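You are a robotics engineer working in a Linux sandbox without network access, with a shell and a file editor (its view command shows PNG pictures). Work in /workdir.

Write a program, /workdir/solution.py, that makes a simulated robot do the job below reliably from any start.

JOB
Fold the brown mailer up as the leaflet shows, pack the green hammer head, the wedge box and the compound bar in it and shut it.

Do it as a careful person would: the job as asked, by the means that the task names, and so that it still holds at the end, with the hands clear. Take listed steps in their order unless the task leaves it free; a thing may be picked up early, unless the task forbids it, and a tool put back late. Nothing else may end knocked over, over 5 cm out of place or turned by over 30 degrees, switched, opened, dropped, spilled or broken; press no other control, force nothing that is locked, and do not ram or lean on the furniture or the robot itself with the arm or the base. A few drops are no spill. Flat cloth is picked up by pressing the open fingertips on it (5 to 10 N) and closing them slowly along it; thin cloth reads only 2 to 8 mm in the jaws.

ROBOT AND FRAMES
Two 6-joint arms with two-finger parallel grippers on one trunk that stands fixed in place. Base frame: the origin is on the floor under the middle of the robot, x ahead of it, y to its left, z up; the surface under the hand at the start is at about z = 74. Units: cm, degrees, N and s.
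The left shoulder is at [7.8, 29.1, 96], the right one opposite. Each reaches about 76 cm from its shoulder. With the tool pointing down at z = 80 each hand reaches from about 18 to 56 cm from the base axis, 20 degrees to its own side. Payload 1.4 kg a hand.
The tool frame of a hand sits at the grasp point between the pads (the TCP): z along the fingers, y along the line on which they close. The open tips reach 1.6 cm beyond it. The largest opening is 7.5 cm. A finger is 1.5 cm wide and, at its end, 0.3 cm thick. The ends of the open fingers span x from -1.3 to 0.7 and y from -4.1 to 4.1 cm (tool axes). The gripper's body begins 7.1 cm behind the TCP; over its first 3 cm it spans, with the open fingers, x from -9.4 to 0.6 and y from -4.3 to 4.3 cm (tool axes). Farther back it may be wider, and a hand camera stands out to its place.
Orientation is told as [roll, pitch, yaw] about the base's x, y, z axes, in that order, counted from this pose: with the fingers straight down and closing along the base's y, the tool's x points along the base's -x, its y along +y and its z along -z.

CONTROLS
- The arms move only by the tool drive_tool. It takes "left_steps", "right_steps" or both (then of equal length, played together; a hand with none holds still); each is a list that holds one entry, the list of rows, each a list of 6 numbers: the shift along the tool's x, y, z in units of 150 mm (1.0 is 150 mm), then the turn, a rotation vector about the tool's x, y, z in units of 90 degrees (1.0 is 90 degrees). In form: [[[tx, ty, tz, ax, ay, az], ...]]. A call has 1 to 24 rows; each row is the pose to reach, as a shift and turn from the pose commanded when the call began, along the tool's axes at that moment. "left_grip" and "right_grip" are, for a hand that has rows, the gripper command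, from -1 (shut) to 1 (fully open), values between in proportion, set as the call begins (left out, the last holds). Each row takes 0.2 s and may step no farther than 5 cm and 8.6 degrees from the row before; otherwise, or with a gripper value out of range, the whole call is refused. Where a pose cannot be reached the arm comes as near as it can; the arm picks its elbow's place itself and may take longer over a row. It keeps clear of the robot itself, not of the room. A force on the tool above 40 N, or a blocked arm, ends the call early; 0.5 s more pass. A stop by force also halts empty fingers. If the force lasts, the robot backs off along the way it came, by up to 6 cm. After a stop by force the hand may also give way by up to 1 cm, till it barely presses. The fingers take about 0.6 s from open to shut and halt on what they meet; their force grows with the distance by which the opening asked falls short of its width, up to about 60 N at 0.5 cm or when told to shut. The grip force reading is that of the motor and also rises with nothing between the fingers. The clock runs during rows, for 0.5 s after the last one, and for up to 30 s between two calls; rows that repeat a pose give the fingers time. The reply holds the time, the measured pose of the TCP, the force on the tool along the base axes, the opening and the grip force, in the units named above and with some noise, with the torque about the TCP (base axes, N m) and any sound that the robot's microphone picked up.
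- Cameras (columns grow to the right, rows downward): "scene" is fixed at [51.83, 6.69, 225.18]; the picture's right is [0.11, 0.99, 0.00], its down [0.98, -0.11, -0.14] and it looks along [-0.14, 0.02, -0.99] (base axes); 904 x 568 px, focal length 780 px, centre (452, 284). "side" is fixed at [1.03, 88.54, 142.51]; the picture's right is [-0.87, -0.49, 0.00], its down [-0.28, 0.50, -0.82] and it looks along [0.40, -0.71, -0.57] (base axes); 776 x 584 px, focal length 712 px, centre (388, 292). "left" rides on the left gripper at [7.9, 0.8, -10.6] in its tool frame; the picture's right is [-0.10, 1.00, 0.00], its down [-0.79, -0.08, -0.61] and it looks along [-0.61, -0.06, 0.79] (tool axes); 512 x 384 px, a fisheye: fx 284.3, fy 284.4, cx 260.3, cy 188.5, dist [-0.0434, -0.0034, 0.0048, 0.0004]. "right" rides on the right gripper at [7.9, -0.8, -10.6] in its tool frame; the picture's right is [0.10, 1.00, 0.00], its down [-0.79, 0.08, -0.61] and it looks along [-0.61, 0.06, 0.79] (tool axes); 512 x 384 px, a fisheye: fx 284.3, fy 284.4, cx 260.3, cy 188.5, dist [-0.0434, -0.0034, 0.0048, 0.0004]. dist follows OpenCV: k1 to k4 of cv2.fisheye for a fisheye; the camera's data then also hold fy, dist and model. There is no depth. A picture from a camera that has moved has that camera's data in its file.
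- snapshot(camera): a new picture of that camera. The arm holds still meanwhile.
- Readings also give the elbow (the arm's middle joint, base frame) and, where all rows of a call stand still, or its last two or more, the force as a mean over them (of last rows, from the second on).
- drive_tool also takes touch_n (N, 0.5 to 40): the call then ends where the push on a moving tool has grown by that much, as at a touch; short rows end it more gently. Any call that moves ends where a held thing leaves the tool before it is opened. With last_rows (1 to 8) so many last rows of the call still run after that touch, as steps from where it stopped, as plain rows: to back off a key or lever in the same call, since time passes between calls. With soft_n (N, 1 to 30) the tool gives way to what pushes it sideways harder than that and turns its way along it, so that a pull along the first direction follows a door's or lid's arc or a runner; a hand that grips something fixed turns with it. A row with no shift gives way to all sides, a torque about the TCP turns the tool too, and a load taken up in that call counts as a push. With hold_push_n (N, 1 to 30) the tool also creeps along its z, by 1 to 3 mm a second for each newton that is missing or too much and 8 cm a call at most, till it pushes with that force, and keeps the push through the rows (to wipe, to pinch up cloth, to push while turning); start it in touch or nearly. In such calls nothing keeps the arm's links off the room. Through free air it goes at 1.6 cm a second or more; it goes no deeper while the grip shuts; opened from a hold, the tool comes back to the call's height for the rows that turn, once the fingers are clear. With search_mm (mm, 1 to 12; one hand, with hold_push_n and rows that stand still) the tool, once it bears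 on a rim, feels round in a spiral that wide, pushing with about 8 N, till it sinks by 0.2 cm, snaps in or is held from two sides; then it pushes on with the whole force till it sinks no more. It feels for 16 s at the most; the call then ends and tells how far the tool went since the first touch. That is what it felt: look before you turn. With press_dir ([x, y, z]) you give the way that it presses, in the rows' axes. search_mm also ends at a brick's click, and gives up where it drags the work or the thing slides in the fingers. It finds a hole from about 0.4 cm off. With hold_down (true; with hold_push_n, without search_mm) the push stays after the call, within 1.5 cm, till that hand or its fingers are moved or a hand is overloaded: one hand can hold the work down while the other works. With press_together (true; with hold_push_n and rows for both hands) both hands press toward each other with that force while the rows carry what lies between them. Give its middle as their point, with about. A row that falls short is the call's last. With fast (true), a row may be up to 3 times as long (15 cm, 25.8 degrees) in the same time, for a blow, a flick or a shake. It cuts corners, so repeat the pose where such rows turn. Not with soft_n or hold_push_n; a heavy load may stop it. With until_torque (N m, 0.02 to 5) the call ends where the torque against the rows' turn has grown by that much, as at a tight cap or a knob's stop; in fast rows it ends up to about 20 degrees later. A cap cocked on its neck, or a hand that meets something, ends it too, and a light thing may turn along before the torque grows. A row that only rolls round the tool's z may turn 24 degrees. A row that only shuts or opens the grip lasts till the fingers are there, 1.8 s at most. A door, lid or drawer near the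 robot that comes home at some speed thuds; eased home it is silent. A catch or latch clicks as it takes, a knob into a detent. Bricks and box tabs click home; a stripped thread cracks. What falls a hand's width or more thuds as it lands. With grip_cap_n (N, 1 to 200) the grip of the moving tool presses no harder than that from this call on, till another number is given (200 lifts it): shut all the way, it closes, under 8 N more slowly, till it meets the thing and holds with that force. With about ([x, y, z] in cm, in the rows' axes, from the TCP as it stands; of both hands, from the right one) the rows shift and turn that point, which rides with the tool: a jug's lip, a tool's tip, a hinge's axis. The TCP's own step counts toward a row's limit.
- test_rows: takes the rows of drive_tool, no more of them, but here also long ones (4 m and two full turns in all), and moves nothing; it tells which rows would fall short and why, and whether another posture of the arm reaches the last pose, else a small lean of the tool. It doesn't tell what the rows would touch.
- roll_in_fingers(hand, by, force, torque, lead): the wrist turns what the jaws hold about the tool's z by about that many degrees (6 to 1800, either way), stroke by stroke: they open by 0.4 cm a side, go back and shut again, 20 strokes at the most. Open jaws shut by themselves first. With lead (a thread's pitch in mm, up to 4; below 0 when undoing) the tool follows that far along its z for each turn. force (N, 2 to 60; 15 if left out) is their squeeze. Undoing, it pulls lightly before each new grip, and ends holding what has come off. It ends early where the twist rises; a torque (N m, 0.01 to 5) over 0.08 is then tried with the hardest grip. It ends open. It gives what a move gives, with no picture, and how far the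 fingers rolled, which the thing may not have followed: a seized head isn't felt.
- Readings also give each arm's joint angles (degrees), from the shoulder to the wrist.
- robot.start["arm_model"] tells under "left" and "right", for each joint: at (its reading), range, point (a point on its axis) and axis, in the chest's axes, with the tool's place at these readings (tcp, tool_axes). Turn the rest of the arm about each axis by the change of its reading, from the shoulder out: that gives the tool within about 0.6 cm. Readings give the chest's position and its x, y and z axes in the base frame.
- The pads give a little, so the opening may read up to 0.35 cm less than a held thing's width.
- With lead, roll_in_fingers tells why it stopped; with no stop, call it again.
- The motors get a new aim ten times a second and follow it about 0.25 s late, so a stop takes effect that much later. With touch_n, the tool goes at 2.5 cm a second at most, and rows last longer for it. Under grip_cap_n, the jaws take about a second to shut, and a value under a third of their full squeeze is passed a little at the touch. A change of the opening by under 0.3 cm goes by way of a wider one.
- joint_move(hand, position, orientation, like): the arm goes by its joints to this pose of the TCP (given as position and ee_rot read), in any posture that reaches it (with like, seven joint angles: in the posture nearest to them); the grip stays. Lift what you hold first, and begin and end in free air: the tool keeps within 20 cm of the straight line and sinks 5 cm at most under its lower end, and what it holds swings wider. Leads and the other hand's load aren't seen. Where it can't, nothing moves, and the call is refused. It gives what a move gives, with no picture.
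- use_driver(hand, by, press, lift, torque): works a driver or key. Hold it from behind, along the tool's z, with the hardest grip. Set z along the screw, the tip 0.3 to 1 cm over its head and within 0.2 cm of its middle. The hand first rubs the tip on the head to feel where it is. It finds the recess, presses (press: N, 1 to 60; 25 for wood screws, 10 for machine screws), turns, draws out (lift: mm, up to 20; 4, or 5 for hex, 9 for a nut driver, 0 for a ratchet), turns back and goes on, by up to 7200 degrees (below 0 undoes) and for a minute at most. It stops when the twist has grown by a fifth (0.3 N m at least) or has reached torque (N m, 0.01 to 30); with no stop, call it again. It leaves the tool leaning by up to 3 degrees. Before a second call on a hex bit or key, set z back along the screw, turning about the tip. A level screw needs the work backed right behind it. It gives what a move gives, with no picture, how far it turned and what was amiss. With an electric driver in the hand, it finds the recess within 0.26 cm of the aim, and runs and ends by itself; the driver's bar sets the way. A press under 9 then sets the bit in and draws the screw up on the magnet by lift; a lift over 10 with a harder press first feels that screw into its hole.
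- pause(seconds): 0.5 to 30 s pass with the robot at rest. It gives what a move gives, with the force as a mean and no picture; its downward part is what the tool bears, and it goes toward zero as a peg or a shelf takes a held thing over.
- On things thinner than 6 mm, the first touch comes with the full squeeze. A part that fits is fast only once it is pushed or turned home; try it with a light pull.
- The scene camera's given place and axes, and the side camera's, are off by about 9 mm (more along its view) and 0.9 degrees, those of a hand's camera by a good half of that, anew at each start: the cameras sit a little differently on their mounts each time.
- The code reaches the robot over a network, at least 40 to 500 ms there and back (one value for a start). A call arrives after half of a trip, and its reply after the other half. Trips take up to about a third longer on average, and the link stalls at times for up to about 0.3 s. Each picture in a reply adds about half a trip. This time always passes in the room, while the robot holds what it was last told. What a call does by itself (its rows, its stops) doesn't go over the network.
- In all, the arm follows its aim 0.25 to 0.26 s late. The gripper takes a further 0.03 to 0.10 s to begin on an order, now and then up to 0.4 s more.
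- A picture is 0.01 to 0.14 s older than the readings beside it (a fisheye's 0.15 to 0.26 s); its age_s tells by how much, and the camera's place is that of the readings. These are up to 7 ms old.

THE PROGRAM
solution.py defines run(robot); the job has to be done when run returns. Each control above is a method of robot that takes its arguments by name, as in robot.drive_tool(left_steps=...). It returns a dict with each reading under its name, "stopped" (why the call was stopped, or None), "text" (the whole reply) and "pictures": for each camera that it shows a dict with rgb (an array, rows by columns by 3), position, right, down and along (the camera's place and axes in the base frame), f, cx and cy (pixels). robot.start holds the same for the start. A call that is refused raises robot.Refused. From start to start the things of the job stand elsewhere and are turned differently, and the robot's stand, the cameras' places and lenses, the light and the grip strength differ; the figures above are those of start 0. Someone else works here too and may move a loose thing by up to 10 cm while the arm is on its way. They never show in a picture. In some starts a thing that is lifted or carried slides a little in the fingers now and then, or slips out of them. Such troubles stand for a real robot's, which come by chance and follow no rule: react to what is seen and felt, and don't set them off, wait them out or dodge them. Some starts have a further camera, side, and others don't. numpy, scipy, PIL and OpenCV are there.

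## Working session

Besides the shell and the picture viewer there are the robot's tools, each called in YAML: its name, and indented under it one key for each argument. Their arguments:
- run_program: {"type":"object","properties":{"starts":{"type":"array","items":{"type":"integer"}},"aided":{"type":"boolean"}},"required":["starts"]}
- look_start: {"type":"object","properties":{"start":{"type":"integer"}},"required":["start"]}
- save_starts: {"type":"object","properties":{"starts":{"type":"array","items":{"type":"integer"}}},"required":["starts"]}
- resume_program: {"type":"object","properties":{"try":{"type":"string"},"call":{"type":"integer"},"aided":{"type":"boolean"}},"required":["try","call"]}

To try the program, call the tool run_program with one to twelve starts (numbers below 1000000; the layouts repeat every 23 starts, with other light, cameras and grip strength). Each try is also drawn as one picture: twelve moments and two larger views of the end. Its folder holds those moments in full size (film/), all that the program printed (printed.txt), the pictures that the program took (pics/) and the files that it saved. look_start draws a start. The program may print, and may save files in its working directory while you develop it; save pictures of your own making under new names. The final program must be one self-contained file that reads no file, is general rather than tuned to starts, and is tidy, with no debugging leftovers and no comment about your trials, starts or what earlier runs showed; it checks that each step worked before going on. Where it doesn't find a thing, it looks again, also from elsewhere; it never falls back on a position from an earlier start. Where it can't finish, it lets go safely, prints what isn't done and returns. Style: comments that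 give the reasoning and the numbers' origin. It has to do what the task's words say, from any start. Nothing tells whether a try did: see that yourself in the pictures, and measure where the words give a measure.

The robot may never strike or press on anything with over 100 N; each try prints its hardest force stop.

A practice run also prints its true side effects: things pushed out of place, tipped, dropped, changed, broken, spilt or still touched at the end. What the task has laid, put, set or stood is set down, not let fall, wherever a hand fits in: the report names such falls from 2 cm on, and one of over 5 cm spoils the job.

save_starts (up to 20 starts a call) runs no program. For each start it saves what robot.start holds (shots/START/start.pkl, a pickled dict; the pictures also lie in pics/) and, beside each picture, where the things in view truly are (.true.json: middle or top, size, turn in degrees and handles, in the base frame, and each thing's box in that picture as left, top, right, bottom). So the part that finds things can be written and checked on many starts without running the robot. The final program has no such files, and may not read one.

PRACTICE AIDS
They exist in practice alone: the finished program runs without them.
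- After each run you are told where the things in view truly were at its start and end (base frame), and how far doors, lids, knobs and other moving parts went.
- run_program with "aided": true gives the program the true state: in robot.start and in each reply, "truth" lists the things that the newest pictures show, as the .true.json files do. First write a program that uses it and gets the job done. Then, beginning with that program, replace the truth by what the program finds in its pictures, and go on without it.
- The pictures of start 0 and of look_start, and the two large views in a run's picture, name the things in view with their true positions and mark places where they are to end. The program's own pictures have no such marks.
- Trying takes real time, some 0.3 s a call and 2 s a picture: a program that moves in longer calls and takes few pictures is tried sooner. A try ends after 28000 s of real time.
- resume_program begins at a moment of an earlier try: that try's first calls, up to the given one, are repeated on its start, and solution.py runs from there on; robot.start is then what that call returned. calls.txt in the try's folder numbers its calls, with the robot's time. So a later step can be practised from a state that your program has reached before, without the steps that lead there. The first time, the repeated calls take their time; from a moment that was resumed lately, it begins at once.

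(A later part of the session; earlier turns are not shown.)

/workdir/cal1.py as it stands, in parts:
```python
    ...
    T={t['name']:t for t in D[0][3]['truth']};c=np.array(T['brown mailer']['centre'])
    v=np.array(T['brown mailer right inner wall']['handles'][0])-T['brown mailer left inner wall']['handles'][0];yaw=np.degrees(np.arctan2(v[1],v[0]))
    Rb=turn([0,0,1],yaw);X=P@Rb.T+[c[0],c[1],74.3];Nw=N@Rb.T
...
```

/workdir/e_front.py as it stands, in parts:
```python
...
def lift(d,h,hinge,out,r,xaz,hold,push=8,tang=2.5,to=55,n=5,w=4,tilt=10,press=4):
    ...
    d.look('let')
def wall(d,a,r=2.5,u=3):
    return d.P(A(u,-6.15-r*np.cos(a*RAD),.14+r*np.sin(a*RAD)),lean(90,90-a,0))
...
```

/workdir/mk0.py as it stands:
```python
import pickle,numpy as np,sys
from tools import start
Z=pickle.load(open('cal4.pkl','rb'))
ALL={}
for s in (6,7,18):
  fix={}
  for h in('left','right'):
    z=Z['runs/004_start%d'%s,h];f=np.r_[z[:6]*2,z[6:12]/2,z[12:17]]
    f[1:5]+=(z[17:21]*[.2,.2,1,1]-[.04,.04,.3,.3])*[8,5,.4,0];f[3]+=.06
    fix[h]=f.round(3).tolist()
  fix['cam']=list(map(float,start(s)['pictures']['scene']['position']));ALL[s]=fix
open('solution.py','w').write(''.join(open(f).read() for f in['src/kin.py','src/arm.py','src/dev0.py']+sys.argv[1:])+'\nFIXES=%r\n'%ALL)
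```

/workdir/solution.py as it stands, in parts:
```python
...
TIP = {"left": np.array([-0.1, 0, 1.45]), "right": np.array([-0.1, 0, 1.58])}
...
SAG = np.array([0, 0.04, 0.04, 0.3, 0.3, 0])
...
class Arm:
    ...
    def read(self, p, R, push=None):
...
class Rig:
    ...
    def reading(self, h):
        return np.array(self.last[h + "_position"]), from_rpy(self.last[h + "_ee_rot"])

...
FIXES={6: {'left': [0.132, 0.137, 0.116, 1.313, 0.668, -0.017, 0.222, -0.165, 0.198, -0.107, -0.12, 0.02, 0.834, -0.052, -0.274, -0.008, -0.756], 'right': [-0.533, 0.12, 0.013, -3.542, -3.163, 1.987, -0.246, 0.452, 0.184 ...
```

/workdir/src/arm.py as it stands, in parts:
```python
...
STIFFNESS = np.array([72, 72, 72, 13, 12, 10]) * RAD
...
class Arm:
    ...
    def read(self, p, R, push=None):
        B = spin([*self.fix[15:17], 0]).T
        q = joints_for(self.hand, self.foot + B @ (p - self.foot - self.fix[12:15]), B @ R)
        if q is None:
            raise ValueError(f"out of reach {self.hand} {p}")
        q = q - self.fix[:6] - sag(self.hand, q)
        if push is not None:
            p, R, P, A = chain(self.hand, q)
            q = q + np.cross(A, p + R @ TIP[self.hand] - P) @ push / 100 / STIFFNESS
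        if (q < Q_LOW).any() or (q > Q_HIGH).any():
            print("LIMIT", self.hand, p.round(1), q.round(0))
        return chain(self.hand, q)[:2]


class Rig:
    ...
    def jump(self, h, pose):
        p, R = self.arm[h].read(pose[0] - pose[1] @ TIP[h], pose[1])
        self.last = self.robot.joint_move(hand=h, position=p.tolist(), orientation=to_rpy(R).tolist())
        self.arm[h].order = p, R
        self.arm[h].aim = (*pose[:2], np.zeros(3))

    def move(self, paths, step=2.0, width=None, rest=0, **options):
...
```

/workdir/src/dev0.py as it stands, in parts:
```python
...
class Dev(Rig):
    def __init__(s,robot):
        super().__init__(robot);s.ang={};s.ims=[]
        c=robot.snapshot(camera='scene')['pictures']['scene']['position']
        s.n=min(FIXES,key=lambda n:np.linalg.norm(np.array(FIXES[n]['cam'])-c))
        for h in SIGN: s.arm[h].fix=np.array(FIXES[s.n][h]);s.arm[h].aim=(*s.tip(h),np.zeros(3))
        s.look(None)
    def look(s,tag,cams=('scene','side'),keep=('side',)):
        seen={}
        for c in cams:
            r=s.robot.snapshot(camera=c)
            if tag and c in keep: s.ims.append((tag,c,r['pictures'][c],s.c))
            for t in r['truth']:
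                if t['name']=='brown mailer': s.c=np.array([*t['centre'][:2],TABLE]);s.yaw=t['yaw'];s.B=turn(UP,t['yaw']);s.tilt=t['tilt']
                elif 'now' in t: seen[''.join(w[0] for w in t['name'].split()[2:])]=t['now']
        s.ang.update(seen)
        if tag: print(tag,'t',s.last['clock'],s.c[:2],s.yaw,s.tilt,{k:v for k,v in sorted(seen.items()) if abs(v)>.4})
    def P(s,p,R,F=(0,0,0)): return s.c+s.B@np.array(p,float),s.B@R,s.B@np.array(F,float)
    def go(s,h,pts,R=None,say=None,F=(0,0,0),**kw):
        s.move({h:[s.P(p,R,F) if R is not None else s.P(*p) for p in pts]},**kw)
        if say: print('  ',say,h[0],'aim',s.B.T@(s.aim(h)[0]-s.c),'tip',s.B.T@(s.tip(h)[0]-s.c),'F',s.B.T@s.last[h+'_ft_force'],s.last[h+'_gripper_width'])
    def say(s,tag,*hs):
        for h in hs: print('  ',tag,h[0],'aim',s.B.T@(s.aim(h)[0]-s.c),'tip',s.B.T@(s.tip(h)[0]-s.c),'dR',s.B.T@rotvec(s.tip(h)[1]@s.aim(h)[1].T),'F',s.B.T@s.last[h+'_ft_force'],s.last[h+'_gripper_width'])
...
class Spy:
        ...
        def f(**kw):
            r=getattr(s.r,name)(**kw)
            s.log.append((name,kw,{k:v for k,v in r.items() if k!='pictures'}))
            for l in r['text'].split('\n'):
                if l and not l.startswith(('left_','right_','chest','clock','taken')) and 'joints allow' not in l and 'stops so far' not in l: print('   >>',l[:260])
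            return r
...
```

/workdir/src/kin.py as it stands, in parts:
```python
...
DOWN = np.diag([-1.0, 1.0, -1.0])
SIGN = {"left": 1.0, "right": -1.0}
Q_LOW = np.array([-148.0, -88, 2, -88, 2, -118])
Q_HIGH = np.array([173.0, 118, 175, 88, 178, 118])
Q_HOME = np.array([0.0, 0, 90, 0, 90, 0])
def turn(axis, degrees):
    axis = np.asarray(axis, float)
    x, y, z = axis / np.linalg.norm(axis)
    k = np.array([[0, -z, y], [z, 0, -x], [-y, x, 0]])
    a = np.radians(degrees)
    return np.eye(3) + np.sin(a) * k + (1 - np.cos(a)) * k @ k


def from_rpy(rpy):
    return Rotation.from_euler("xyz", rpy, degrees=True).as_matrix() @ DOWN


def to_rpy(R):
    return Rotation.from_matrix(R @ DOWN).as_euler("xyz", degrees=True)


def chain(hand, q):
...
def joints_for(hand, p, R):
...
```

```bash
cd /workdir && cat > twin.py <<'E'
"""Offline stand-in (my own model) for dry runs of manoeuvres."""
import mujoco,numpy as np,cv2,copy,pickle
exec(open('/workdir/src/kin.py').read())
CAP=[(0,[0,1,1.3],[-1,4,-7],.5),(0,[0,-1,1.3],[-1,-4,-7],.5),(0,[0,1,1.3],[-9,4,-5.5],.5),(0,[0,-1,1.3],[-9,-4,-5.5],.5),
(0,[-8.4,2.7,-8.2],[-8.4,-2.7,-8.2],1.7),(0,[-1,2.8,-8.6],[-1,-2.8,-8.6],1.7),(0,[-4.6,0,-10],[-4.6,0,-15],3.1),(0,[9,1,-12],[9,-1,-12],1.6),(0,[0,0,-12],[8,0,-12],.7),
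(1,[2,0,-1],[0,0,2],2.9),(2,[5.2,0,4.3],[7.6,0,7.3],3.6),(2,[2.1,0,3.9],[7.4,0,3.5],2.35),(2,[.4,-1.8,.5],[.4,1.8,.5],3.6),(3,[5,0,3.4],[25.2,0,.3],4.06),(4,[0,0,0],[26,0,0],5.2)]
LK=np.array([c[0] for c in CAP]);CX=np.array([[*c[1],*c[2],c[3]] for c in CAP],float)
def caps(h,q):
    p,R,P,A=chain(h,q);s=SIGN[h]
    def fr(a,b,y):
        x=(b-a)/np.linalg.norm(b-a);return np.stack([x,y,np.cross(x,y)],1)
    x5=R[:,2];z5=A[4]*s
    F=[(p,R),(P[4],np.stack([x5,np.cross(z5,x5),z5],1)),(P[3],fr(P[3],P[4],A[3])),(P[2],fr(P[2],P[3],A[3])),(P[1],fr(P[1],P[2],A[3]))]
    o=np.array([F[k][0] for k in LK]);M=np.array([F[k][1] for k in LK])
    return o+np.einsum('kij,kj->ki',M,CX[:,:3]),o+np.einsum('kij,kj->ki',M,CX[:,3:6])
def segd(a,b,c,d):
    u=b-a;v=d-c;w=a-c;A=(u*u).sum(-1)+1e-9;B=(u*v).sum(-1);C=(v*v).sum(-1)+1e-9;D=(u*w).sum(-1);E=(v*w).sum(-1)
    s=np.clip((B*E-C*D)/(A*C-B*B+1e-9),0,1);t=np.clip((B*s+E)/C,0,1);s=np.clip((B*t-D)/A,0,1)
    return np.linalg.norm(w+s[...,None]*u-t[...,None]*v,axis=-1)
def gaps(Q):
    (a,b),(c,d)=E=[caps(h,Q[h]) for h in SIGN];r=CX[:,6]
    g=segd(a[:,None],b[:,None],c[None],d[None])-r[:,None]-r;hh=np.outer(LK==0,LK==0)
    out={'arm':g[~hh].min(),'hand':g[hh].min()}
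    for h,(a,b) in zip(SIGN,E):
        p=(a+np.linspace(0,1,5)[:,None,None]*(b-a))[:,:-2]
        g1=np.hypot(np.maximum(p[...,0]-16,0),np.maximum(p[...,2]-89.2,0));g2=np.hypot(p[...,0]+1,p[...,1])-3
        g3=np.sqrt((p[...,0]-5)**2+(abs(p[...,1])-30)**2+np.maximum(abs(p[...,2]-90)-6,0)**2)-6
        own=(segd(a[:9,None],b[:9,None],a[None,-2:],b[None,-2:])-r[:9,None]-r[-2:]).min()
        out['body'+h[0]]=min((np.minimum(np.minimum(g1,g2),g3)-r[:-2]).min(),own+2)
        out['lim'+h[0]]=min((Q[h]-Q_LOW).min(),(Q_HIGH-Q[h]).min())
    return out
T=.14
def panels():
    R=lambda u0,u1,v0,v1:[(u0,v0),(u1,v0),(u1,v1),(u0,v1)]
    P=[('floor',None,(0,0),None,R(-10.32,10.32,-6.15,6.15),0),('front wall','floor',(0,-6.15),(-1,0),R(-10,10,-12.85,-6.15),20),('back wall','floor',(0,6.15),(1,0),R(-10,10,6.15,12.88),20),
       ('lid','back wall',(0,12.88),(1,0),R(-9.2,9.2,12.88,24.86),18.4),('tuck flap','lid',(0,24.86),(1,0),[(-8.75,24.86),(8.75,24.86),(8.75,29),(8.2,30.4),(6.75,31),(-6.75,31),(-8.2,30.4),(-8.75,29)],17.5)]
    for n,s in(('right',1),('left',-1)):
        M=lambda L,t=1:[(s*u,t*v) for u,v in L];ear=[(10,6.5),(10,12.6),(13.4,12.45),(15.75,11),(15.75,6.9),(15.4,6.55)]
        P+=[(n+' front ear','front wall',(s*10,0),(0,-s),M(ear,-1),6.1),(n+' back ear','back wall',(s*10,0),(0,-s),M(ear),6.1),
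            (n+' outer wall','floor',(s*10.32,0),(0,-s),M(R(10.32,17.02,-6.3,6.3)),12.3),(n+' wall top',n+' outer wall',(s*17.02,0),(0,-s),M(R(17.02,17.7,-5.87,5.87)),11.7),
            (n+' inner wall',n+' wall top',(s*17.7,0),(0,-s),M([(17.7,-5.87),(24.2,-5.6),(24.2,5.6),(17.7,5.87)]),11.7),
            (n+' lid wing','lid',(s*9.2,0),(0,-s),M([(9.2,13.15),(10.3,13.4),(11.45,13.9),(13.17,15.45),(15,18.3),(15,22.2),(9.2,24.15)]),11)]
    return P
PAN=panels()
f3=lambda v:' '.join('%.5f'%(x/100) for x in np.ravel(v))
def build(c,yaw,items,par):
    A=[];act=[];eq=[]
    def mesh(V): A.append('<mesh name="m%d" vertex="%s"/>'%(len(A),f3(V)));return 'type="mesh" mesh="m%d"'%(len(A)-1)
    def panel(p):
        n,_,o,ax,poly,L=p;V=np.array(poly);area=abs(cv2.contourArea(V.astype(np.float32)));lo,hi=V.min(0),V.max(0)
        g='type="box" pos="%s" size="%s"'%(f3([*(lo+hi)/2,0]),f3([*(hi-lo)/2,T])) if abs(area-np.prod(hi-lo))<.01 else mesh([(u,v,z) for u,v in poly for z in(-T,T)])
        j='<joint name="%s" pos="%s" axis="%d %d 0" stiffness="%f" damping="%f" frictionloss="%f" armature="2e-5" range="-100 %d"/>'%(n,f3([*o,0]),*ax,par['k']*L,L*3e-4,par['k']*L*.015,100 if 'top' in n else 170) if ax else '<freejoint name="floor"/>'
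        head='pos="%s" euler="0 0 %f"'%(f3([*c,74+T]),yaw) if not ax else ''
        return '<body name="%s" %s>%s<geom name="%s" %s mass="%f" friction="%f" rgba=".8 .6 .35 1"/>%s</body>'%(n,head,j,n,g,area*5e-5,par['mu'],''.join(panel(k) for k in PAN if k[1]==n))
    W=panel(PAN[0])
    for h in SIGN:
        p,R,P,Ax=chain(h,Q_HOME);a,b=caps(h,Q_HOME);ct='contype="%d" conaffinity="%d"'%((2,5) if h=='left' else (4,3));s=''
        for k in range(6):
            s+='<body gravcomp="1"><joint name="%s%d" pos="%s" axis="%s" armature="%f" damping="%f" frictionloss="%f" solimpfriction=".999 .999 .001"/><inertial pos="%s" mass="%f" diaginertia=".001 .001 .001"/>'%(h,k,f3(P[k]),f3(Ax[k]*100),.05 if k<3 else .004,6 if k<3 else .9,par['fr']*(.35 if k<3 else .06),f3(P[min(k+1,5)]/2+P[k]/2),[.2,1.4,1,.45,.4,.3][k])
            act.append('<position joint="%s%d" kp="%f"/>'%(h,k,[72,72,68,14,11.5,9][k]*par['kp']))
            for i in np.nonzero(LK==5-k)[0] if k<5 else ():s+='<geom name="%s arm%d" type="capsule" fromto="%s" size="%f" %s rgba=".7 .7 .7 1"/>'%(h[0].upper(),i,f3([a[i],b[i]]),CX[i,6]/100-.006,ct)
        N=h[0].upper();G=lambda n,g,m=.05:'<geom name="%s %s" %s mass="%f" %s friction="%f" rgba=".35 .35 %f 1"/>'%(N,n,g,m,ct,par['muf'],.35 if h=='left' else .5)
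        s+='<body name="%stool" gravcomp="1" pos="%s" xyaxes="%s">'%(h,f3(p),f3(R.T[:2]*100))+G('plate','type="box" pos="-.044 0 -.0845" size=".05 .043 .0135"',.3)+G('motor','type="cylinder" pos="-.044 0 -.135" size=".03 .04"')+G('cam','type="sphere" pos=".088 %f -.118" size=".017"'%(.008*SIGN[h]))+G('stalk','type="capsule" fromto="0 0 -.12 .08 0 -.12" size=".006"')
        for t in(1,-1):
            sec=[(1.55,.45,-.65,.25,.25),(-.25,.5,-2,.4,.3),(-2.4,.55,-4.3,1.1,.4),(-5.5,.6,-9,2.4,.6),(-7.1,.6,-9.4,2.4,2.4)]
            s+='<body gravcomp="1"><joint name="%sf%d" type="slide" axis="0 %d 0" armature="2" damping="150" range="0 .0375"/>'%(h,t,t)
            for i in range(4): s+=G('f%d%s'%(i,'+-'[t<0]),mesh([v for z,x1,x0,t1,t0 in sec[i:i+2] for v in((x1,0,z),(x1,t*t1,z),(x0,0,z),(x0,t*t0,z))]),.01)
            s+='</body>';act.append('<position joint="%sf%d" kp="24000" forcerange="-50 50"/>'%(h,t))
        eq.append('<joint joint1="%sf1" joint2="%sf-1" solref=".004 1"/>'%(h,h));W+=s+'</body>'*7
    for n,(p,y,sz,m) in items.items(): W+='<body name="%s" pos="%s" euler="0 0 %f"><freejoint/><geom name="%s" type="box" size="%s" mass="%f" friction=".5" rgba=".3 .8 .3 1"/></body>'%(n,f3(p),y,n,f3(np.array(sz)/2),m)
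    return mujoco.MjModel.from_xml_string('<mujoco><option timestep=".001" integrator="implicitfast" cone="elliptic" impratio="10"/><default><geom solref=".004 1" solimp=".97 .995 .001"/></default><asset>%s</asset><worldbody><geom name="table" type="plane" pos="0 0 .74" size="2 2 .1" friction="%f" rgba=".5 .6 .7 1"/>%s</worldbody><actuator>%s</actuator><equality>%s</equality></mujoco>'%(''.join(A),par['mut'],W,''.join(act),''.join(eq)))
PAR=dict(k=.05,y0=8,y1=.0,mu=.5,mut=.6,muf=1.,fr=1,kp=1)
class Twin:
    class Refused(Exception):pass
    twin=True
    def __init__(s,c=(37,-2),yaw=-90,items={},**par):
        s.par={**PAR,**par};s.m=m=build(c,yaw,items,s.par);s.d=mujoco.MjData(m);s.items=items
        s.J={h:[m.joint(h+str(k)).qposadr[0] for k in range(6)] for h in SIGN};s.C=np.array([m.joint(p[0]).qposadr[0] for p in PAN[1:]])
        s.cmd={h:(np.array([28,35*SIGN[h],96.]),DOWN) for h in SIGN};s.q={h:joints_for(h,*s.cmd[h]) for h in SIGN};s.w={h:7.5 for h in SIGN};s.wn=dict(s.w)
        for h in SIGN:
            s.d.qpos[s.J[h]]=np.radians(s.q[h]-Q_HOME)
            for t in(1,-1): s.d.joint(h+'f%d'%t).qpos=.0375
        s.touch={};s.worst={};s.latch=set();s.sound='';s.film=None;s.play(s.q,.2);s.start=s.reply()
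    def play(s,Q,dur):
        n=int(dur/.01);q0=dict(s.q);m,d=s.m,s.d;f=np.zeros(6)
        for i in range(n):
            for k,h in enumerate(SIGN):
                if h in Q: s.q[h]=q0[h]+(Q[h]-q0[h])*(i+1)/n
                s.wn[h]+=np.clip((s.w[h] or -.3)-s.wn[h],-.125,.125)
                d.ctrl[8*k:8*k+6]=np.radians(s.q[h]-Q_HOME);d.ctrl[8*k+6:8*k+8]=s.wn[h]/200
            mujoco.mj_step(m,d,10)
            a=d.qpos[s.C];y=np.radians(s.par['y0'])+s.par['y1']*abs(a);m.qpos_spring[s.C]=np.clip(m.qpos_spring[s.C],a-y,a+y)
            if i%5==0:
                for j,c in enumerate(d.contact):
                    a,b=sorted(m.geom(g).name for g in c.geom)
                    if a[1]==' ': mujoco.mj_contactForce(m,d,j,f);k=a.rstrip('+-')+':'+short(b);s.touch[k]=max(s.touch.get(k,0),f[0])
        for k,v in gaps(s.q).items(): s.worst[k]=min(s.worst.get(k,99),v)
        if s.film is not None: s.film.append(d.qpos.copy())
    def report(s):
        t=' '.join('%s=%.0f'%x for x in sorted(s.touch.items()) if x[1]>.05)+' | '+' '.join('%s%s=%.1f'%('!!'*bool(v<.5),k,v) for k,v in s.worst.items() if v<(6 if 'lim' in k else 3));s.touch={};s.worst={};return t
    def reply(s):
        r=dict(clock=round(s.d.time,1),stopped=None,text='')
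        for h in SIGN:
            q=np.degrees(s.d.qpos[s.J[h]])+Q_HOME;p,R,P,A=chain(h,q);k=8*(h=='right')
            w=np.linalg.lstsq(np.c_[np.cross(A,p-P)/100,A],-s.d.actuator_force[k:k+6],rcond=None)[0]
            r.update({h+'_position':p,h+'_ee_rot':to_rpy(R),h+'_ft_force':w[:3],h+'_gripper_width':round(200*s.d.joint(h+'f1').qpos[0],2)})
        return r
    def drive_tool(s,**k):
        H=[h for h in SIGN if h+'_steps' in k];c0=dict(s.cmd)
        for h in H:
            if h+'_grip' in k: s.w[h]=(k[h+'_grip']+1)*3.75
        for i in range(len(k[H[0]+'_steps'][0])):
            Q={}
            for h in H:
                r=np.array(k[h+'_steps'][0][i]);p,R=c0[h];new=p+R@r[:3]*15,R@Rotation.from_rotvec(r[3:]*90,degrees=True).as_matrix()
                w=Rotation.from_matrix(s.cmd[h][1].T@new[1]).as_rotvec(degrees=True);L=np.linalg.norm(new[0]-s.cmd[h][0]);f=3 if k.get('fast') else 1
                if L>5*f or np.linalg.norm(w)>8.6*f: raise s.Refused('row %d too long %.1f %s'%(i,L,w))
                s.cmd[h]=new;Q[h]=joints_for(h,*new)
            s.play(Q,.2)
        s.play({},.5);return s.reply()
    def joint_move(s,hand,position,orientation):
        s.cmd[hand]=np.array(position),from_rpy(orientation);q=joints_for(hand,*s.cmd[hand]);q0=s.q[hand]
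        for t in range(1,9): s.play({hand:q0+(q-q0)*t/8},.15)
        s.play({},.5);return s.reply()
    def pause(s,seconds): s.play({},min(seconds,1));return s.reply()
    def snapshot(s,camera):
        T=[]
        for n in ['floor',*s.items]:
            b=s.d.body(n);R=b.xmat.reshape(3,3)
            T.append(dict(name='brown mailer' if n=='floor' else n,centre=(b.xpos*100).round(1),yaw=round(np.degrees(np.arctan2(R[1,0],R[0,0]))),tilt=round(np.degrees(np.arccos(min(1,R[2,2]))))))
        T+=[dict(name='brown mailer '+p[0],now=round(float(np.degrees(a)),1)) for p,a in zip(PAN[1:],s.d.qpos[s.C])]
        return dict(truth=T,pictures={camera:dict(position=np.zeros(3),qpos=s.d.qpos.copy())})
    def draw(s,qpos,eye,at,half=22,size=(330,260)):
        d=mujoco.MjData(s.m);d.qpos[:]=qpos;mujoco.mj_forward(s.m,d);eye=np.array(eye,float);z=np.array(at)-eye;L=np.linalg.norm(z);z/=L
        x=np.cross(z,[0,0,1]);x/=np.linalg.norm(x);y=np.cross(z,x);w,h=size;U,V=np.meshgrid((np.arange(w)-w/2)*2*half/w/L,(np.arange(h)-h/2)*2*half/w/L)
        vec=z+U[...,None]*x+V[...,None]*y;gid=np.zeros(w*h,np.int32);dist=np.zeros(w*h);nrm=np.zeros(w*h*3)
        mujoco.mj_multiRay(s.m,d,eye/100,vec.ravel(),None,1,-1,gid,dist,nrm,w*h,10)
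        im=(s.m.geom_rgba[gid,:3]*(.55+.45*abs(nrm.reshape(-1,3)@np.array([.5,.3,.81])))[:,None]*(gid>=0)[:,None]).reshape(h,w,3)*300
        g=s.m.geom_bodyid[gid].reshape(h,w);im[1:,1:][(g[1:,1:]!=g[:-1,1:])|(g[1:,1:]!=g[1:,:-1])]*=.45
        return np.clip(im,0,255).astype(np.uint8)
def short(n): return n if n[1]==' ' or ' ' not in n else ''.join(w[0] for w in n.split())
E
cat > dry.py <<'E'
"""python3 dry.py [load=state] [save=state] [par=..]: run solution.py on the stand-in"""
import sys,time
from twin import *
import twin
o=dict(a.split('=') for a in sys.argv[1:]);load=o.pop('load',None);save=o.pop('save',None);view=o.pop('view','-40,-60,45');sl=o.pop('sl',':')
t=pickle.load(open('v/%s.pkl'%load,'rb')) if load else Twin(**{k:eval(v) for k,v in o.items()})
t.start=t.reply();g={};exec(open('solution.py').read(),g);d=g['Dev'](t);t0=time.time()
try: g['exp'](d)
finally:
    if save: pickle.dump(t,open('v/%s.pkl'%save,'wb'))
    ims=[]
    for tag,c,p,cen in eval('d.ims[%s]'%sl):
        for e in view.split('/'):
            im=t.draw(p['qpos'],cen+eval(e),cen+[2,0,9]);cv2.putText(im,tag,(4,16),0,.5,(255,255,0),1,cv2.LINE_AA);ims.append(im)
    while len(ims)%4: ims.append(ims[0]*0)
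    if ims: cv2.imwrite('v/a.png',np.vstack([np.hstack(ims[i:i+4]) for i in range(0,len(ims),4)])[...,::-1])
    print('real %.0f s'%(time.time()-t0))
E
python3 - <<'E'
s=open('/workdir/src/dev0.py').read()
s=s.replace("s.arm[h].fix=np.array(FIXES[s.n][h]);","s.arm[h].fix=np.array(FIXES[s.n][h])*(not s.twin);")
s=s.replace("        c=robot.snapshot(camera='scene')","        s.twin=not isinstance(robot,Spy)\n        if s.twin: SAG[:]=0;TIP['left'][2]=TIP['right'][2]=1.55\n        c=robot.snapshot(camera='scene')")
s=s.replace("{k:v for k,v in sorted(seen.items()) if abs(v)>.4})","' '.join('%s=%g'%(k,v) for k,v in sorted(seen.items()) if abs(v)>.9),'\\n      '+s.robot.report() if s.twin else '')")
open('/workdir/src/dev0.py','w').write(s)
E
cp e_front.py e1.py; python3 mk0.py e1.py && python3 dry.py 2>&1 | tail -70
```

```text
   down r aim [  3.5  -12.08   0.35] tip [  3.58 -12.04   0.38] dR [-0.28 -0.07 -0.06] F [-0.11  1.2   4.41] 4.0
   push r aim [  3.5  -10.88   0.35] tip [  3.41 -10.8    0.41] dR [ 0.27  0.31 -0.09] F [  0.64 -13.23   4.87] 4.05
   push l aim [2.  2.  0.3] tip [1.96 2.16 0.54] dR [0.13 0.02 0.13] F [-1.04  5.13 15.49] 3.0
   up r aim [ 3.5  -8.02  5.84] tip [ 3.44 -9.28  4.61] dR [-2.88  0.43 -0.33] F [ -0.51 -10.5    3.26] 4.04
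up t 11.5 [37. -2.] -90 0 fw=39.5 
      L f0:floor=14 L plate:R f3-=22 L plate:R plate=32 R f0:fw=11 R f0:table=6 | !!arm=-6.0 !!hand=-2.6 bodyr=2.4
let t 12.4 [37. -2.] -90 0 fw=35.8 
      L f0:floor=5 R f0:fw=5 | !!arm=-4.1 !!hand=-0.3
   fold r aim [ 3.   -7.01  2.49] tip [ 2.96 -7.08  2.58] dR [ 0.37  0.18 -0.17] F [ 1.86 -2.17  0.5 ] -0.09
at70 t 19.0 [37.1 -2. ] -90 0 fw=35.8 
      L f0:floor=5 R f0:fw=3 | !!arm=-1.7 bodyr=2.3
rest t 20.5 [36.9 -2.1] -90 1 bw=-1.5 fw=31.4 
      R f0:fw=2 | bodyr=1.8
   fold r aim [ 3.   -6.15  2.64] tip [ 2.42 -7.36  3.09] dR [ 0.1  -0.36  1.89] F [  1.98 -11.32   2.6 ] -0.09
at90 t 24.4 [36.6 -2.1] -90 0 fw=35.8 
      L plate:R arm10=4 R f0:fw=2 | !!arm=-2.3 bodyr=2.2
rest t 25.9 [36.3 -2.1] -90 0 fw=34.7 
      L plate:R arm10=4 R f0:fw=1 | !!arm=-1.0
   fold r aim [ 3.   -5.5   2.55] tip [ 1.37 -8.26  4.48] dR [ 0.08 -0.46  4.96] F [  3.39 -24.62   7.93] -0.09
at105 t 30.2 [36.3 -2.1] -91 0 fw=35.8 
      L plate:R arm10=9 R f0:fw=3 | !!arm=-2.3 hand=2.8 bodyr=1.6
rest t 31.7 [36.3 -2.1] -91 0 fw=35.8 
      L plate:R arm10=9 | !!arm=-2.4
   fold r aim [ 3.   -5.5   2.55] tip [ 1.34 -8.33  4.47] dR [ 0.14 -0.39  5.09] F [  3.54 -24.82   7.89] -0.09
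at105 t 36.4 [36.3 -2.1] -91 0 fw=35.8 
      L plate:R arm10=9 R f0:fw=3 | !!arm=-2.4 hand=2.8 bodyr=1.6
rest t 37.9 [36.3 -2.1] -91 0 fw=35.8 
      L plate:R arm10=9 | !!arm=-2.4
   fold r aim [ 3.   -5.5   2.55] tip [ 1.34 -8.33  4.47] dR [ 0.14 -0.39  5.09] F [  3.55 -24.82   7.89] -0.09
at105 t 42.6 [36.2 -2.1] -91 0 fw=35.8 
      L plate:R arm10=9 R f0:fw=3 | !!arm=-2.4 hand=2.8 bodyr=1.6
rest t 45.1 [36.2 -2.1] -91 0 fw=35.8 
      L plate:R arm10=9 | !!arm=-2.4
   fold r aim [ 3.   -4.9   2.31] tip [ 0.08 -9.38  7.1 ] dR [ 0.17 -0.42  8.48] F [  7.02 -39.08  14.93] -0.09
at120 t 51.2 [36.2 -2.1] -91 0 fw=35.8 
      L plate:R arm10=29 R f0:fw=3 | !!arm=-2.3 hand=2.8 bodyr=1.5
rest t 52.7 [36.2 -2.1] -91 0 fw=35.8 
      L plate:R arm10=28 | !!arm=-1.7 hand=2.9
   fold r aim [ 3.   -6.58  2.6 ] tip [ 2.98 -6.63  2.68] dR [ 0.38  0.1  -0.2 ] F [ 1.91 -2.24  0.36] -0.09
at80 t 57.8 [36.2 -2.1] -91 0 fw=35.8 
      L plate:R arm10=10 R f0:fw=3 | !!arm=-2.2 hand=2.9 bodyr=1.5
rest t 59.3 [35.8 -2.1] -91 0 fw=33 
      R f0:fw=2 | arm=3.0
   fold r aim [ 3.   -7.4   2.31] tip [ 2.82 -7.06  2.57] dR [ 0.52  0.31 -0.  ] F [-0.2   1.29  0.88] -0.09
at60 t 63.4 [35.7 -2.1] -91 0 fw=35.8 
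      R f0:fw=2 | bodyr=1.1
rest t 64.7 [35.3 -2.1] -92 1 bw=-1.1 fw=32 
      R f0:fw=2 | bodyr=2.6
   fold r aim [ 3.   -5.29  2.49] tip [ 1.05 -8.33  4.86] dR [ 0.49 -0.02  5.77] F [  3.88 -27.14   9.37] -0.09
at110 t 68.6 [34.9 -2. ] -92 0 fw=35.8 
      L plate:R arm10=10 R f0:fw=2 | !!arm=-2.3 hand=2.9 bodyr=0.7
rest t 70.1 [34.9 -2. ] -92 0 fw=35.8 
      L plate:R arm10=10 | !!arm=-2.3 hand=2.9
later t 70.1 [34.9 -2. ] -92 0 fw=35.8 
      L plate:R arm10=5 | !!arm=-2.3
real 7 s
```

```bash
cd /workdir && cat > plan.py <<'E'
from twin import *
import builtins
G={};exec(open('src/kin.py').read()+open('src/arm.py').read().replace('print("LIMIT"','("LIMIT"')+open('src/dev0.py').read(),G);G['SAG'][:]=0
lean,ori,UP,RAD,STIFF=[G[k] for k in'lean ori UP RAD STIFFNESS'.split()]
A=lambda *a:np.array(a,float);Z=np.zeros(3);TIP=A(-.1,0,1.55)
def cmd(h,pose,c,yaw):
    B=turn(UP,yaw);R=B@pose[1];t=A(*c,74)+B@pose[0];q=joints_for(h,t-R@TIP,R)
    if q is None: return None
    if len(pose)>2:
        p,R,P,Ax=chain(h,q);q=q+np.cross(Ax,t-P)@(B@pose[2])/100/STIFF
    return q
def score(states,c=(37,-2),yaw=-90):
    W={}
    for l,r in states:
        Q={'left':cmd('left',l,c,yaw),'right':cmd('right',r,c,yaw)}
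        if Q['left'] is None or Q['right'] is None: return -50,{}
        g=gaps(Q);g['liml']/=2;g['limr']/=2
        for h in SIGN:
            a,b=caps(h,Q[h]);g['tab'+h[0]]=(np.minimum(a[4:,2],b[4:,2])-CX[4:,6]).min()-74+(abs((l if h=='left' else r)[-1][2])/3.5 if len(l if h=='left' else r)>2 else 0)
        for k,v in g.items(): W[k]=min(W.get(k,99),v)
    return min(W.values()),W
def search(f,bounds,n=900,seed=0):
    rng=np.random.default_rng(seed);lo,hi=np.array(list(bounds.values()),float).T;X=rng.uniform(lo,hi,(n//3,len(lo)));S=[f(*x)[0] for x in X]
    x=X[np.argmax(S)];s=max(S)
    for i in range(2*n//3):
        y=np.clip(x+rng.normal(size=len(lo))*(hi-lo)*rng.choice([.02,.06,.15]),lo,hi);t=f(*y)[0]
        if t>s:x,s=y,t
    print(' '.join('%s=%.0f'%k for k in zip(bounds,x)),'->',show(f(*x)))
def show(r): return '%.1f '%r[0]+' '.join('%s=%.1f'%k for k in r[1].items() if k[1]<r[0]+4)
E
cat > t.py <<'E'
from plan import *
def f(yaw,u,hv,az,tilt,xaz):
    R=lean(90,10,0);Rh=lean(az,tilt,xaz);S=[]
    for a in A(0,45)*RAD:
        rad=A(0,-np.cos(a),np.sin(a));S.append(((A(u-2,hv,.3),Rh,A(0,-4,-15)),(A(u,-6.15+2,0)+6.7*rad,R,-8*rad)))
    return score(S,(38,-2),yaw)
for yaw in(-110,-90,-70,-50):
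  for tm in (35,50):
    search(f,dict(yaw=(yaw,yaw),u=(-8,8),hv=(0,4.5),az=(-90,120),tilt=(0,tm),xaz=(-250,0)),450)
E
python3 t.py
```

```text
yaw=-110 u=-3 hv=4 az=-10 tilt=30 xaz=-10 -> 0.2 arm=0.2 hand=2.8 bodyl=4.1 bodyr=4.1 tabl=1.2
yaw=-110 u=-5 hv=4 az=-6 tilt=48 xaz=-171 -> 0.2 arm=0.2 hand=2.8 bodyl=3.7 bodyr=4.1 tabl=1.1
yaw=-90 u=-8 hv=3 az=-22 tilt=32 xaz=-130 -> 3.5 arm=3.5 hand=3.8 bodyl=4.0 bodyr=4.1 tabl=5.3
yaw=-90 u=-8 hv=3 az=-21 tilt=44 xaz=-125 -> 3.8 arm=3.8 hand=5.2 bodyl=3.8 bodyr=4.1 tabl=3.9
yaw=-70 u=-6 hv=4 az=-64 tilt=18 xaz=-151 -> 4.0 arm=4.1 hand=4.2 bodyl=4.1 bodyr=4.0 tabl=6.1
yaw=-70 u=-6 hv=2 az=-61 tilt=28 xaz=-147 -> 4.0 arm=4.3 hand=4.2 bodyl=4.0 bodyr=4.0 tabl=5.2
yaw=-50 u=-3 hv=3 az=-90 tilt=24 xaz=-184 -> 4.0 arm=4.2 hand=4.8 bodyl=4.0 bodyr=4.0 tabl=6.1
yaw=-50 u=-3 hv=4 az=-85 tilt=31 xaz=-168 -> 4.0 arm=6.4 hand=6.4 bodyl=4.0 bodyr=4.0 tabl=4.5
```

```bash
cd /workdir && python3 - <<'E'
s=open('e_front.py').read()
s=s[:s.index('def wall')]+'''def wall(d,a,r=3,u=-3,t=None):
    return d.P(A(u,-6.15-r*np.cos(a*RAD),.14+r*np.sin(a*RAD)),lean(90,min(30,90-a),0))
def exp(d):
    L,Rt='left','right'
    Rh=lean(-22,38,-128);ph=A(-7,4,.3)
    d.jump(Rt,(A(26,-35,96),DOWN));d.jump(L,d.P(ph+6*UP,Rh));d.jump(Rt,d.P(A(-5.5,-12,6),lean(90,10,0)))
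    d.move({L:[d.P(ph+UP,Rh),d.P(ph,Rh),d.P(ph,Rh,-15*UP)]},width=0)
    hold=(ph,Rh,-15*UP)
    for push in {6:(5,8,11),7:(8,11,5),18:(11,8,5)}[d.n]:
        lift(d,Rt,(-6,-6.15,0),(0,-1,0),6.7,0,hold,push=push)
        if d.ang['fw']>20:break
    d.move({L:[d.P(ph,Rh),d.P(ph+A(-22,0,10),Rh)]},step=4)
    if d.ang['fw']>20:
        d.move({Rt:[wall(d,d.ang['fw'],7)]},width=5)
        for to,t in ((70,0),(90,0),(105,0),(105,0),(105,10),(120,0),(80,0),(60,0),(110,0)):
            a=max(60,d.ang['fw'])
            d.move({Rt:[wall(d,d.ang['fw'])]},width=5);d.move({Rt:[wall(d,a)]},width=0,rest=3)
            d.move({Rt:[wall(d,b) for b in np.linspace(a,to,8)]})
            if t: d.robot.pause(seconds=t);d.say('fold',Rt)
            d.look('at%d'%to,keep=())
            d.move({Rt:[wall(d,to-np.sign(to-a)*12 if to>60 else 65)]},width=5,rest=3);d.look('rest')
        d.robot.pause(seconds=20);d.look('later')
'''
open('e_front.py','w').write(s)
E
python3 mk0.py e_front.py && python3 dry.py 2>&1 | head -24
```

```text
   down r aim [ -6.   -12.08   0.35] tip [ -5.97 -12.05   0.38] dR [-0.29  0.01 -0.16] F [-0.92  0.9   4.24] 4.0
   push r aim [ -6.   -10.88   0.35] tip [ -6.08 -10.84   0.4 ] dR [ 0.03  0.35 -0.16] F [  1.02 -12.12   4.52] 4.04
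   push l aim [-7.   4.   0.3] tip [-6.86  4.01  0.48] dR [-0.06  0.03  0.08] F [ 0.31  4.96 15.36] -0.09
   up r aim [-6.   -8.02  5.84] tip [-6.07 -9.53  4.32] dR [-3.19  0.04 -0.13] F [  0.07 -10.53   2.95] 4.04
up t 11.5 [37. -2.] -90 0 fw=36.4 
      L f0:floor=15 R f0:fw=11 R f0:table=13 | arm=1.8 bodyr=2.4
let t 12.4 [37. -2.] -90 0 fw=33 
      L f0:floor=16 R f0:fw=5 | arm=1.2
at70 t 20.1 [37.5 -1.9] -90 0 fw=68.5 
      L f0:floor=15 R f0:fw=14 R f1:fw=13 | arm=1.7 !!bodyr=-0.9
rest t 21.6 [38.2 -1.9] -91 0 fw=60.4 
      R f0:fw=7 R f1:fw=8 | bodyr=2.5
at90 t 25.7 [38.3 -1.9] -91 1 fw=88.5 
      R f0:fw=15 R f1:fw=13 | 
rest t 27.2 [39.1 -1.9] -92 0 fw=80.5 
      R f0:fw=7 R f1:fw=8 | 
at105 t 31.3 [39.  -1.9] -92 1 fw=103.7 
      R f0:fw=15 R f1:fw=13 | 
rest t 32.8 [39.8 -1.9] -93 0 fw=96 
      R f0:fw=11 R f1:fw=12 | 
at105 t 36.9 [39.7 -1.9] -93 1 bw=1 fw=103.5 
      R f0:fw=11 R f1:fw=12 | 
rest t 38.4 [40.5 -2. ] -94 0 fw=96 
      R f0:fw=7 R f1:fw=7 | 
```

View /workdir/v/a.png

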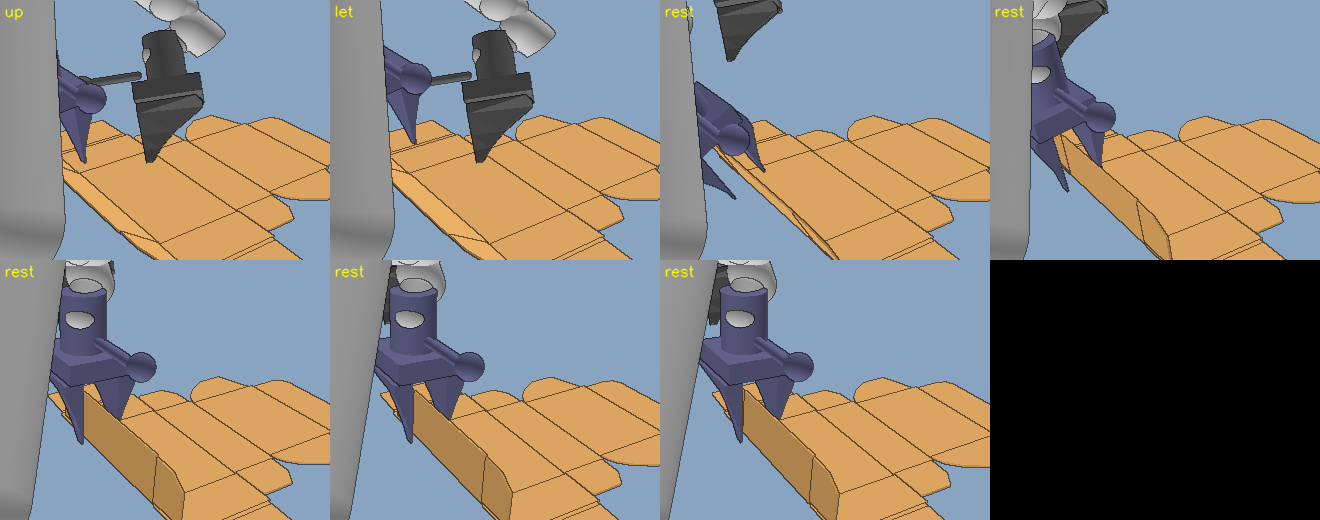

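```bash
cd /workdir && sed -i 's/lean(90,min(30,90-a),0))/lean(90,min(30 if r<5 else 15,90-a),0))/; s/18:(11,8,5)/18:(8,11,5)/' e_front.py && python3 mk0.py e_front.py
```

```text
(no output)
```

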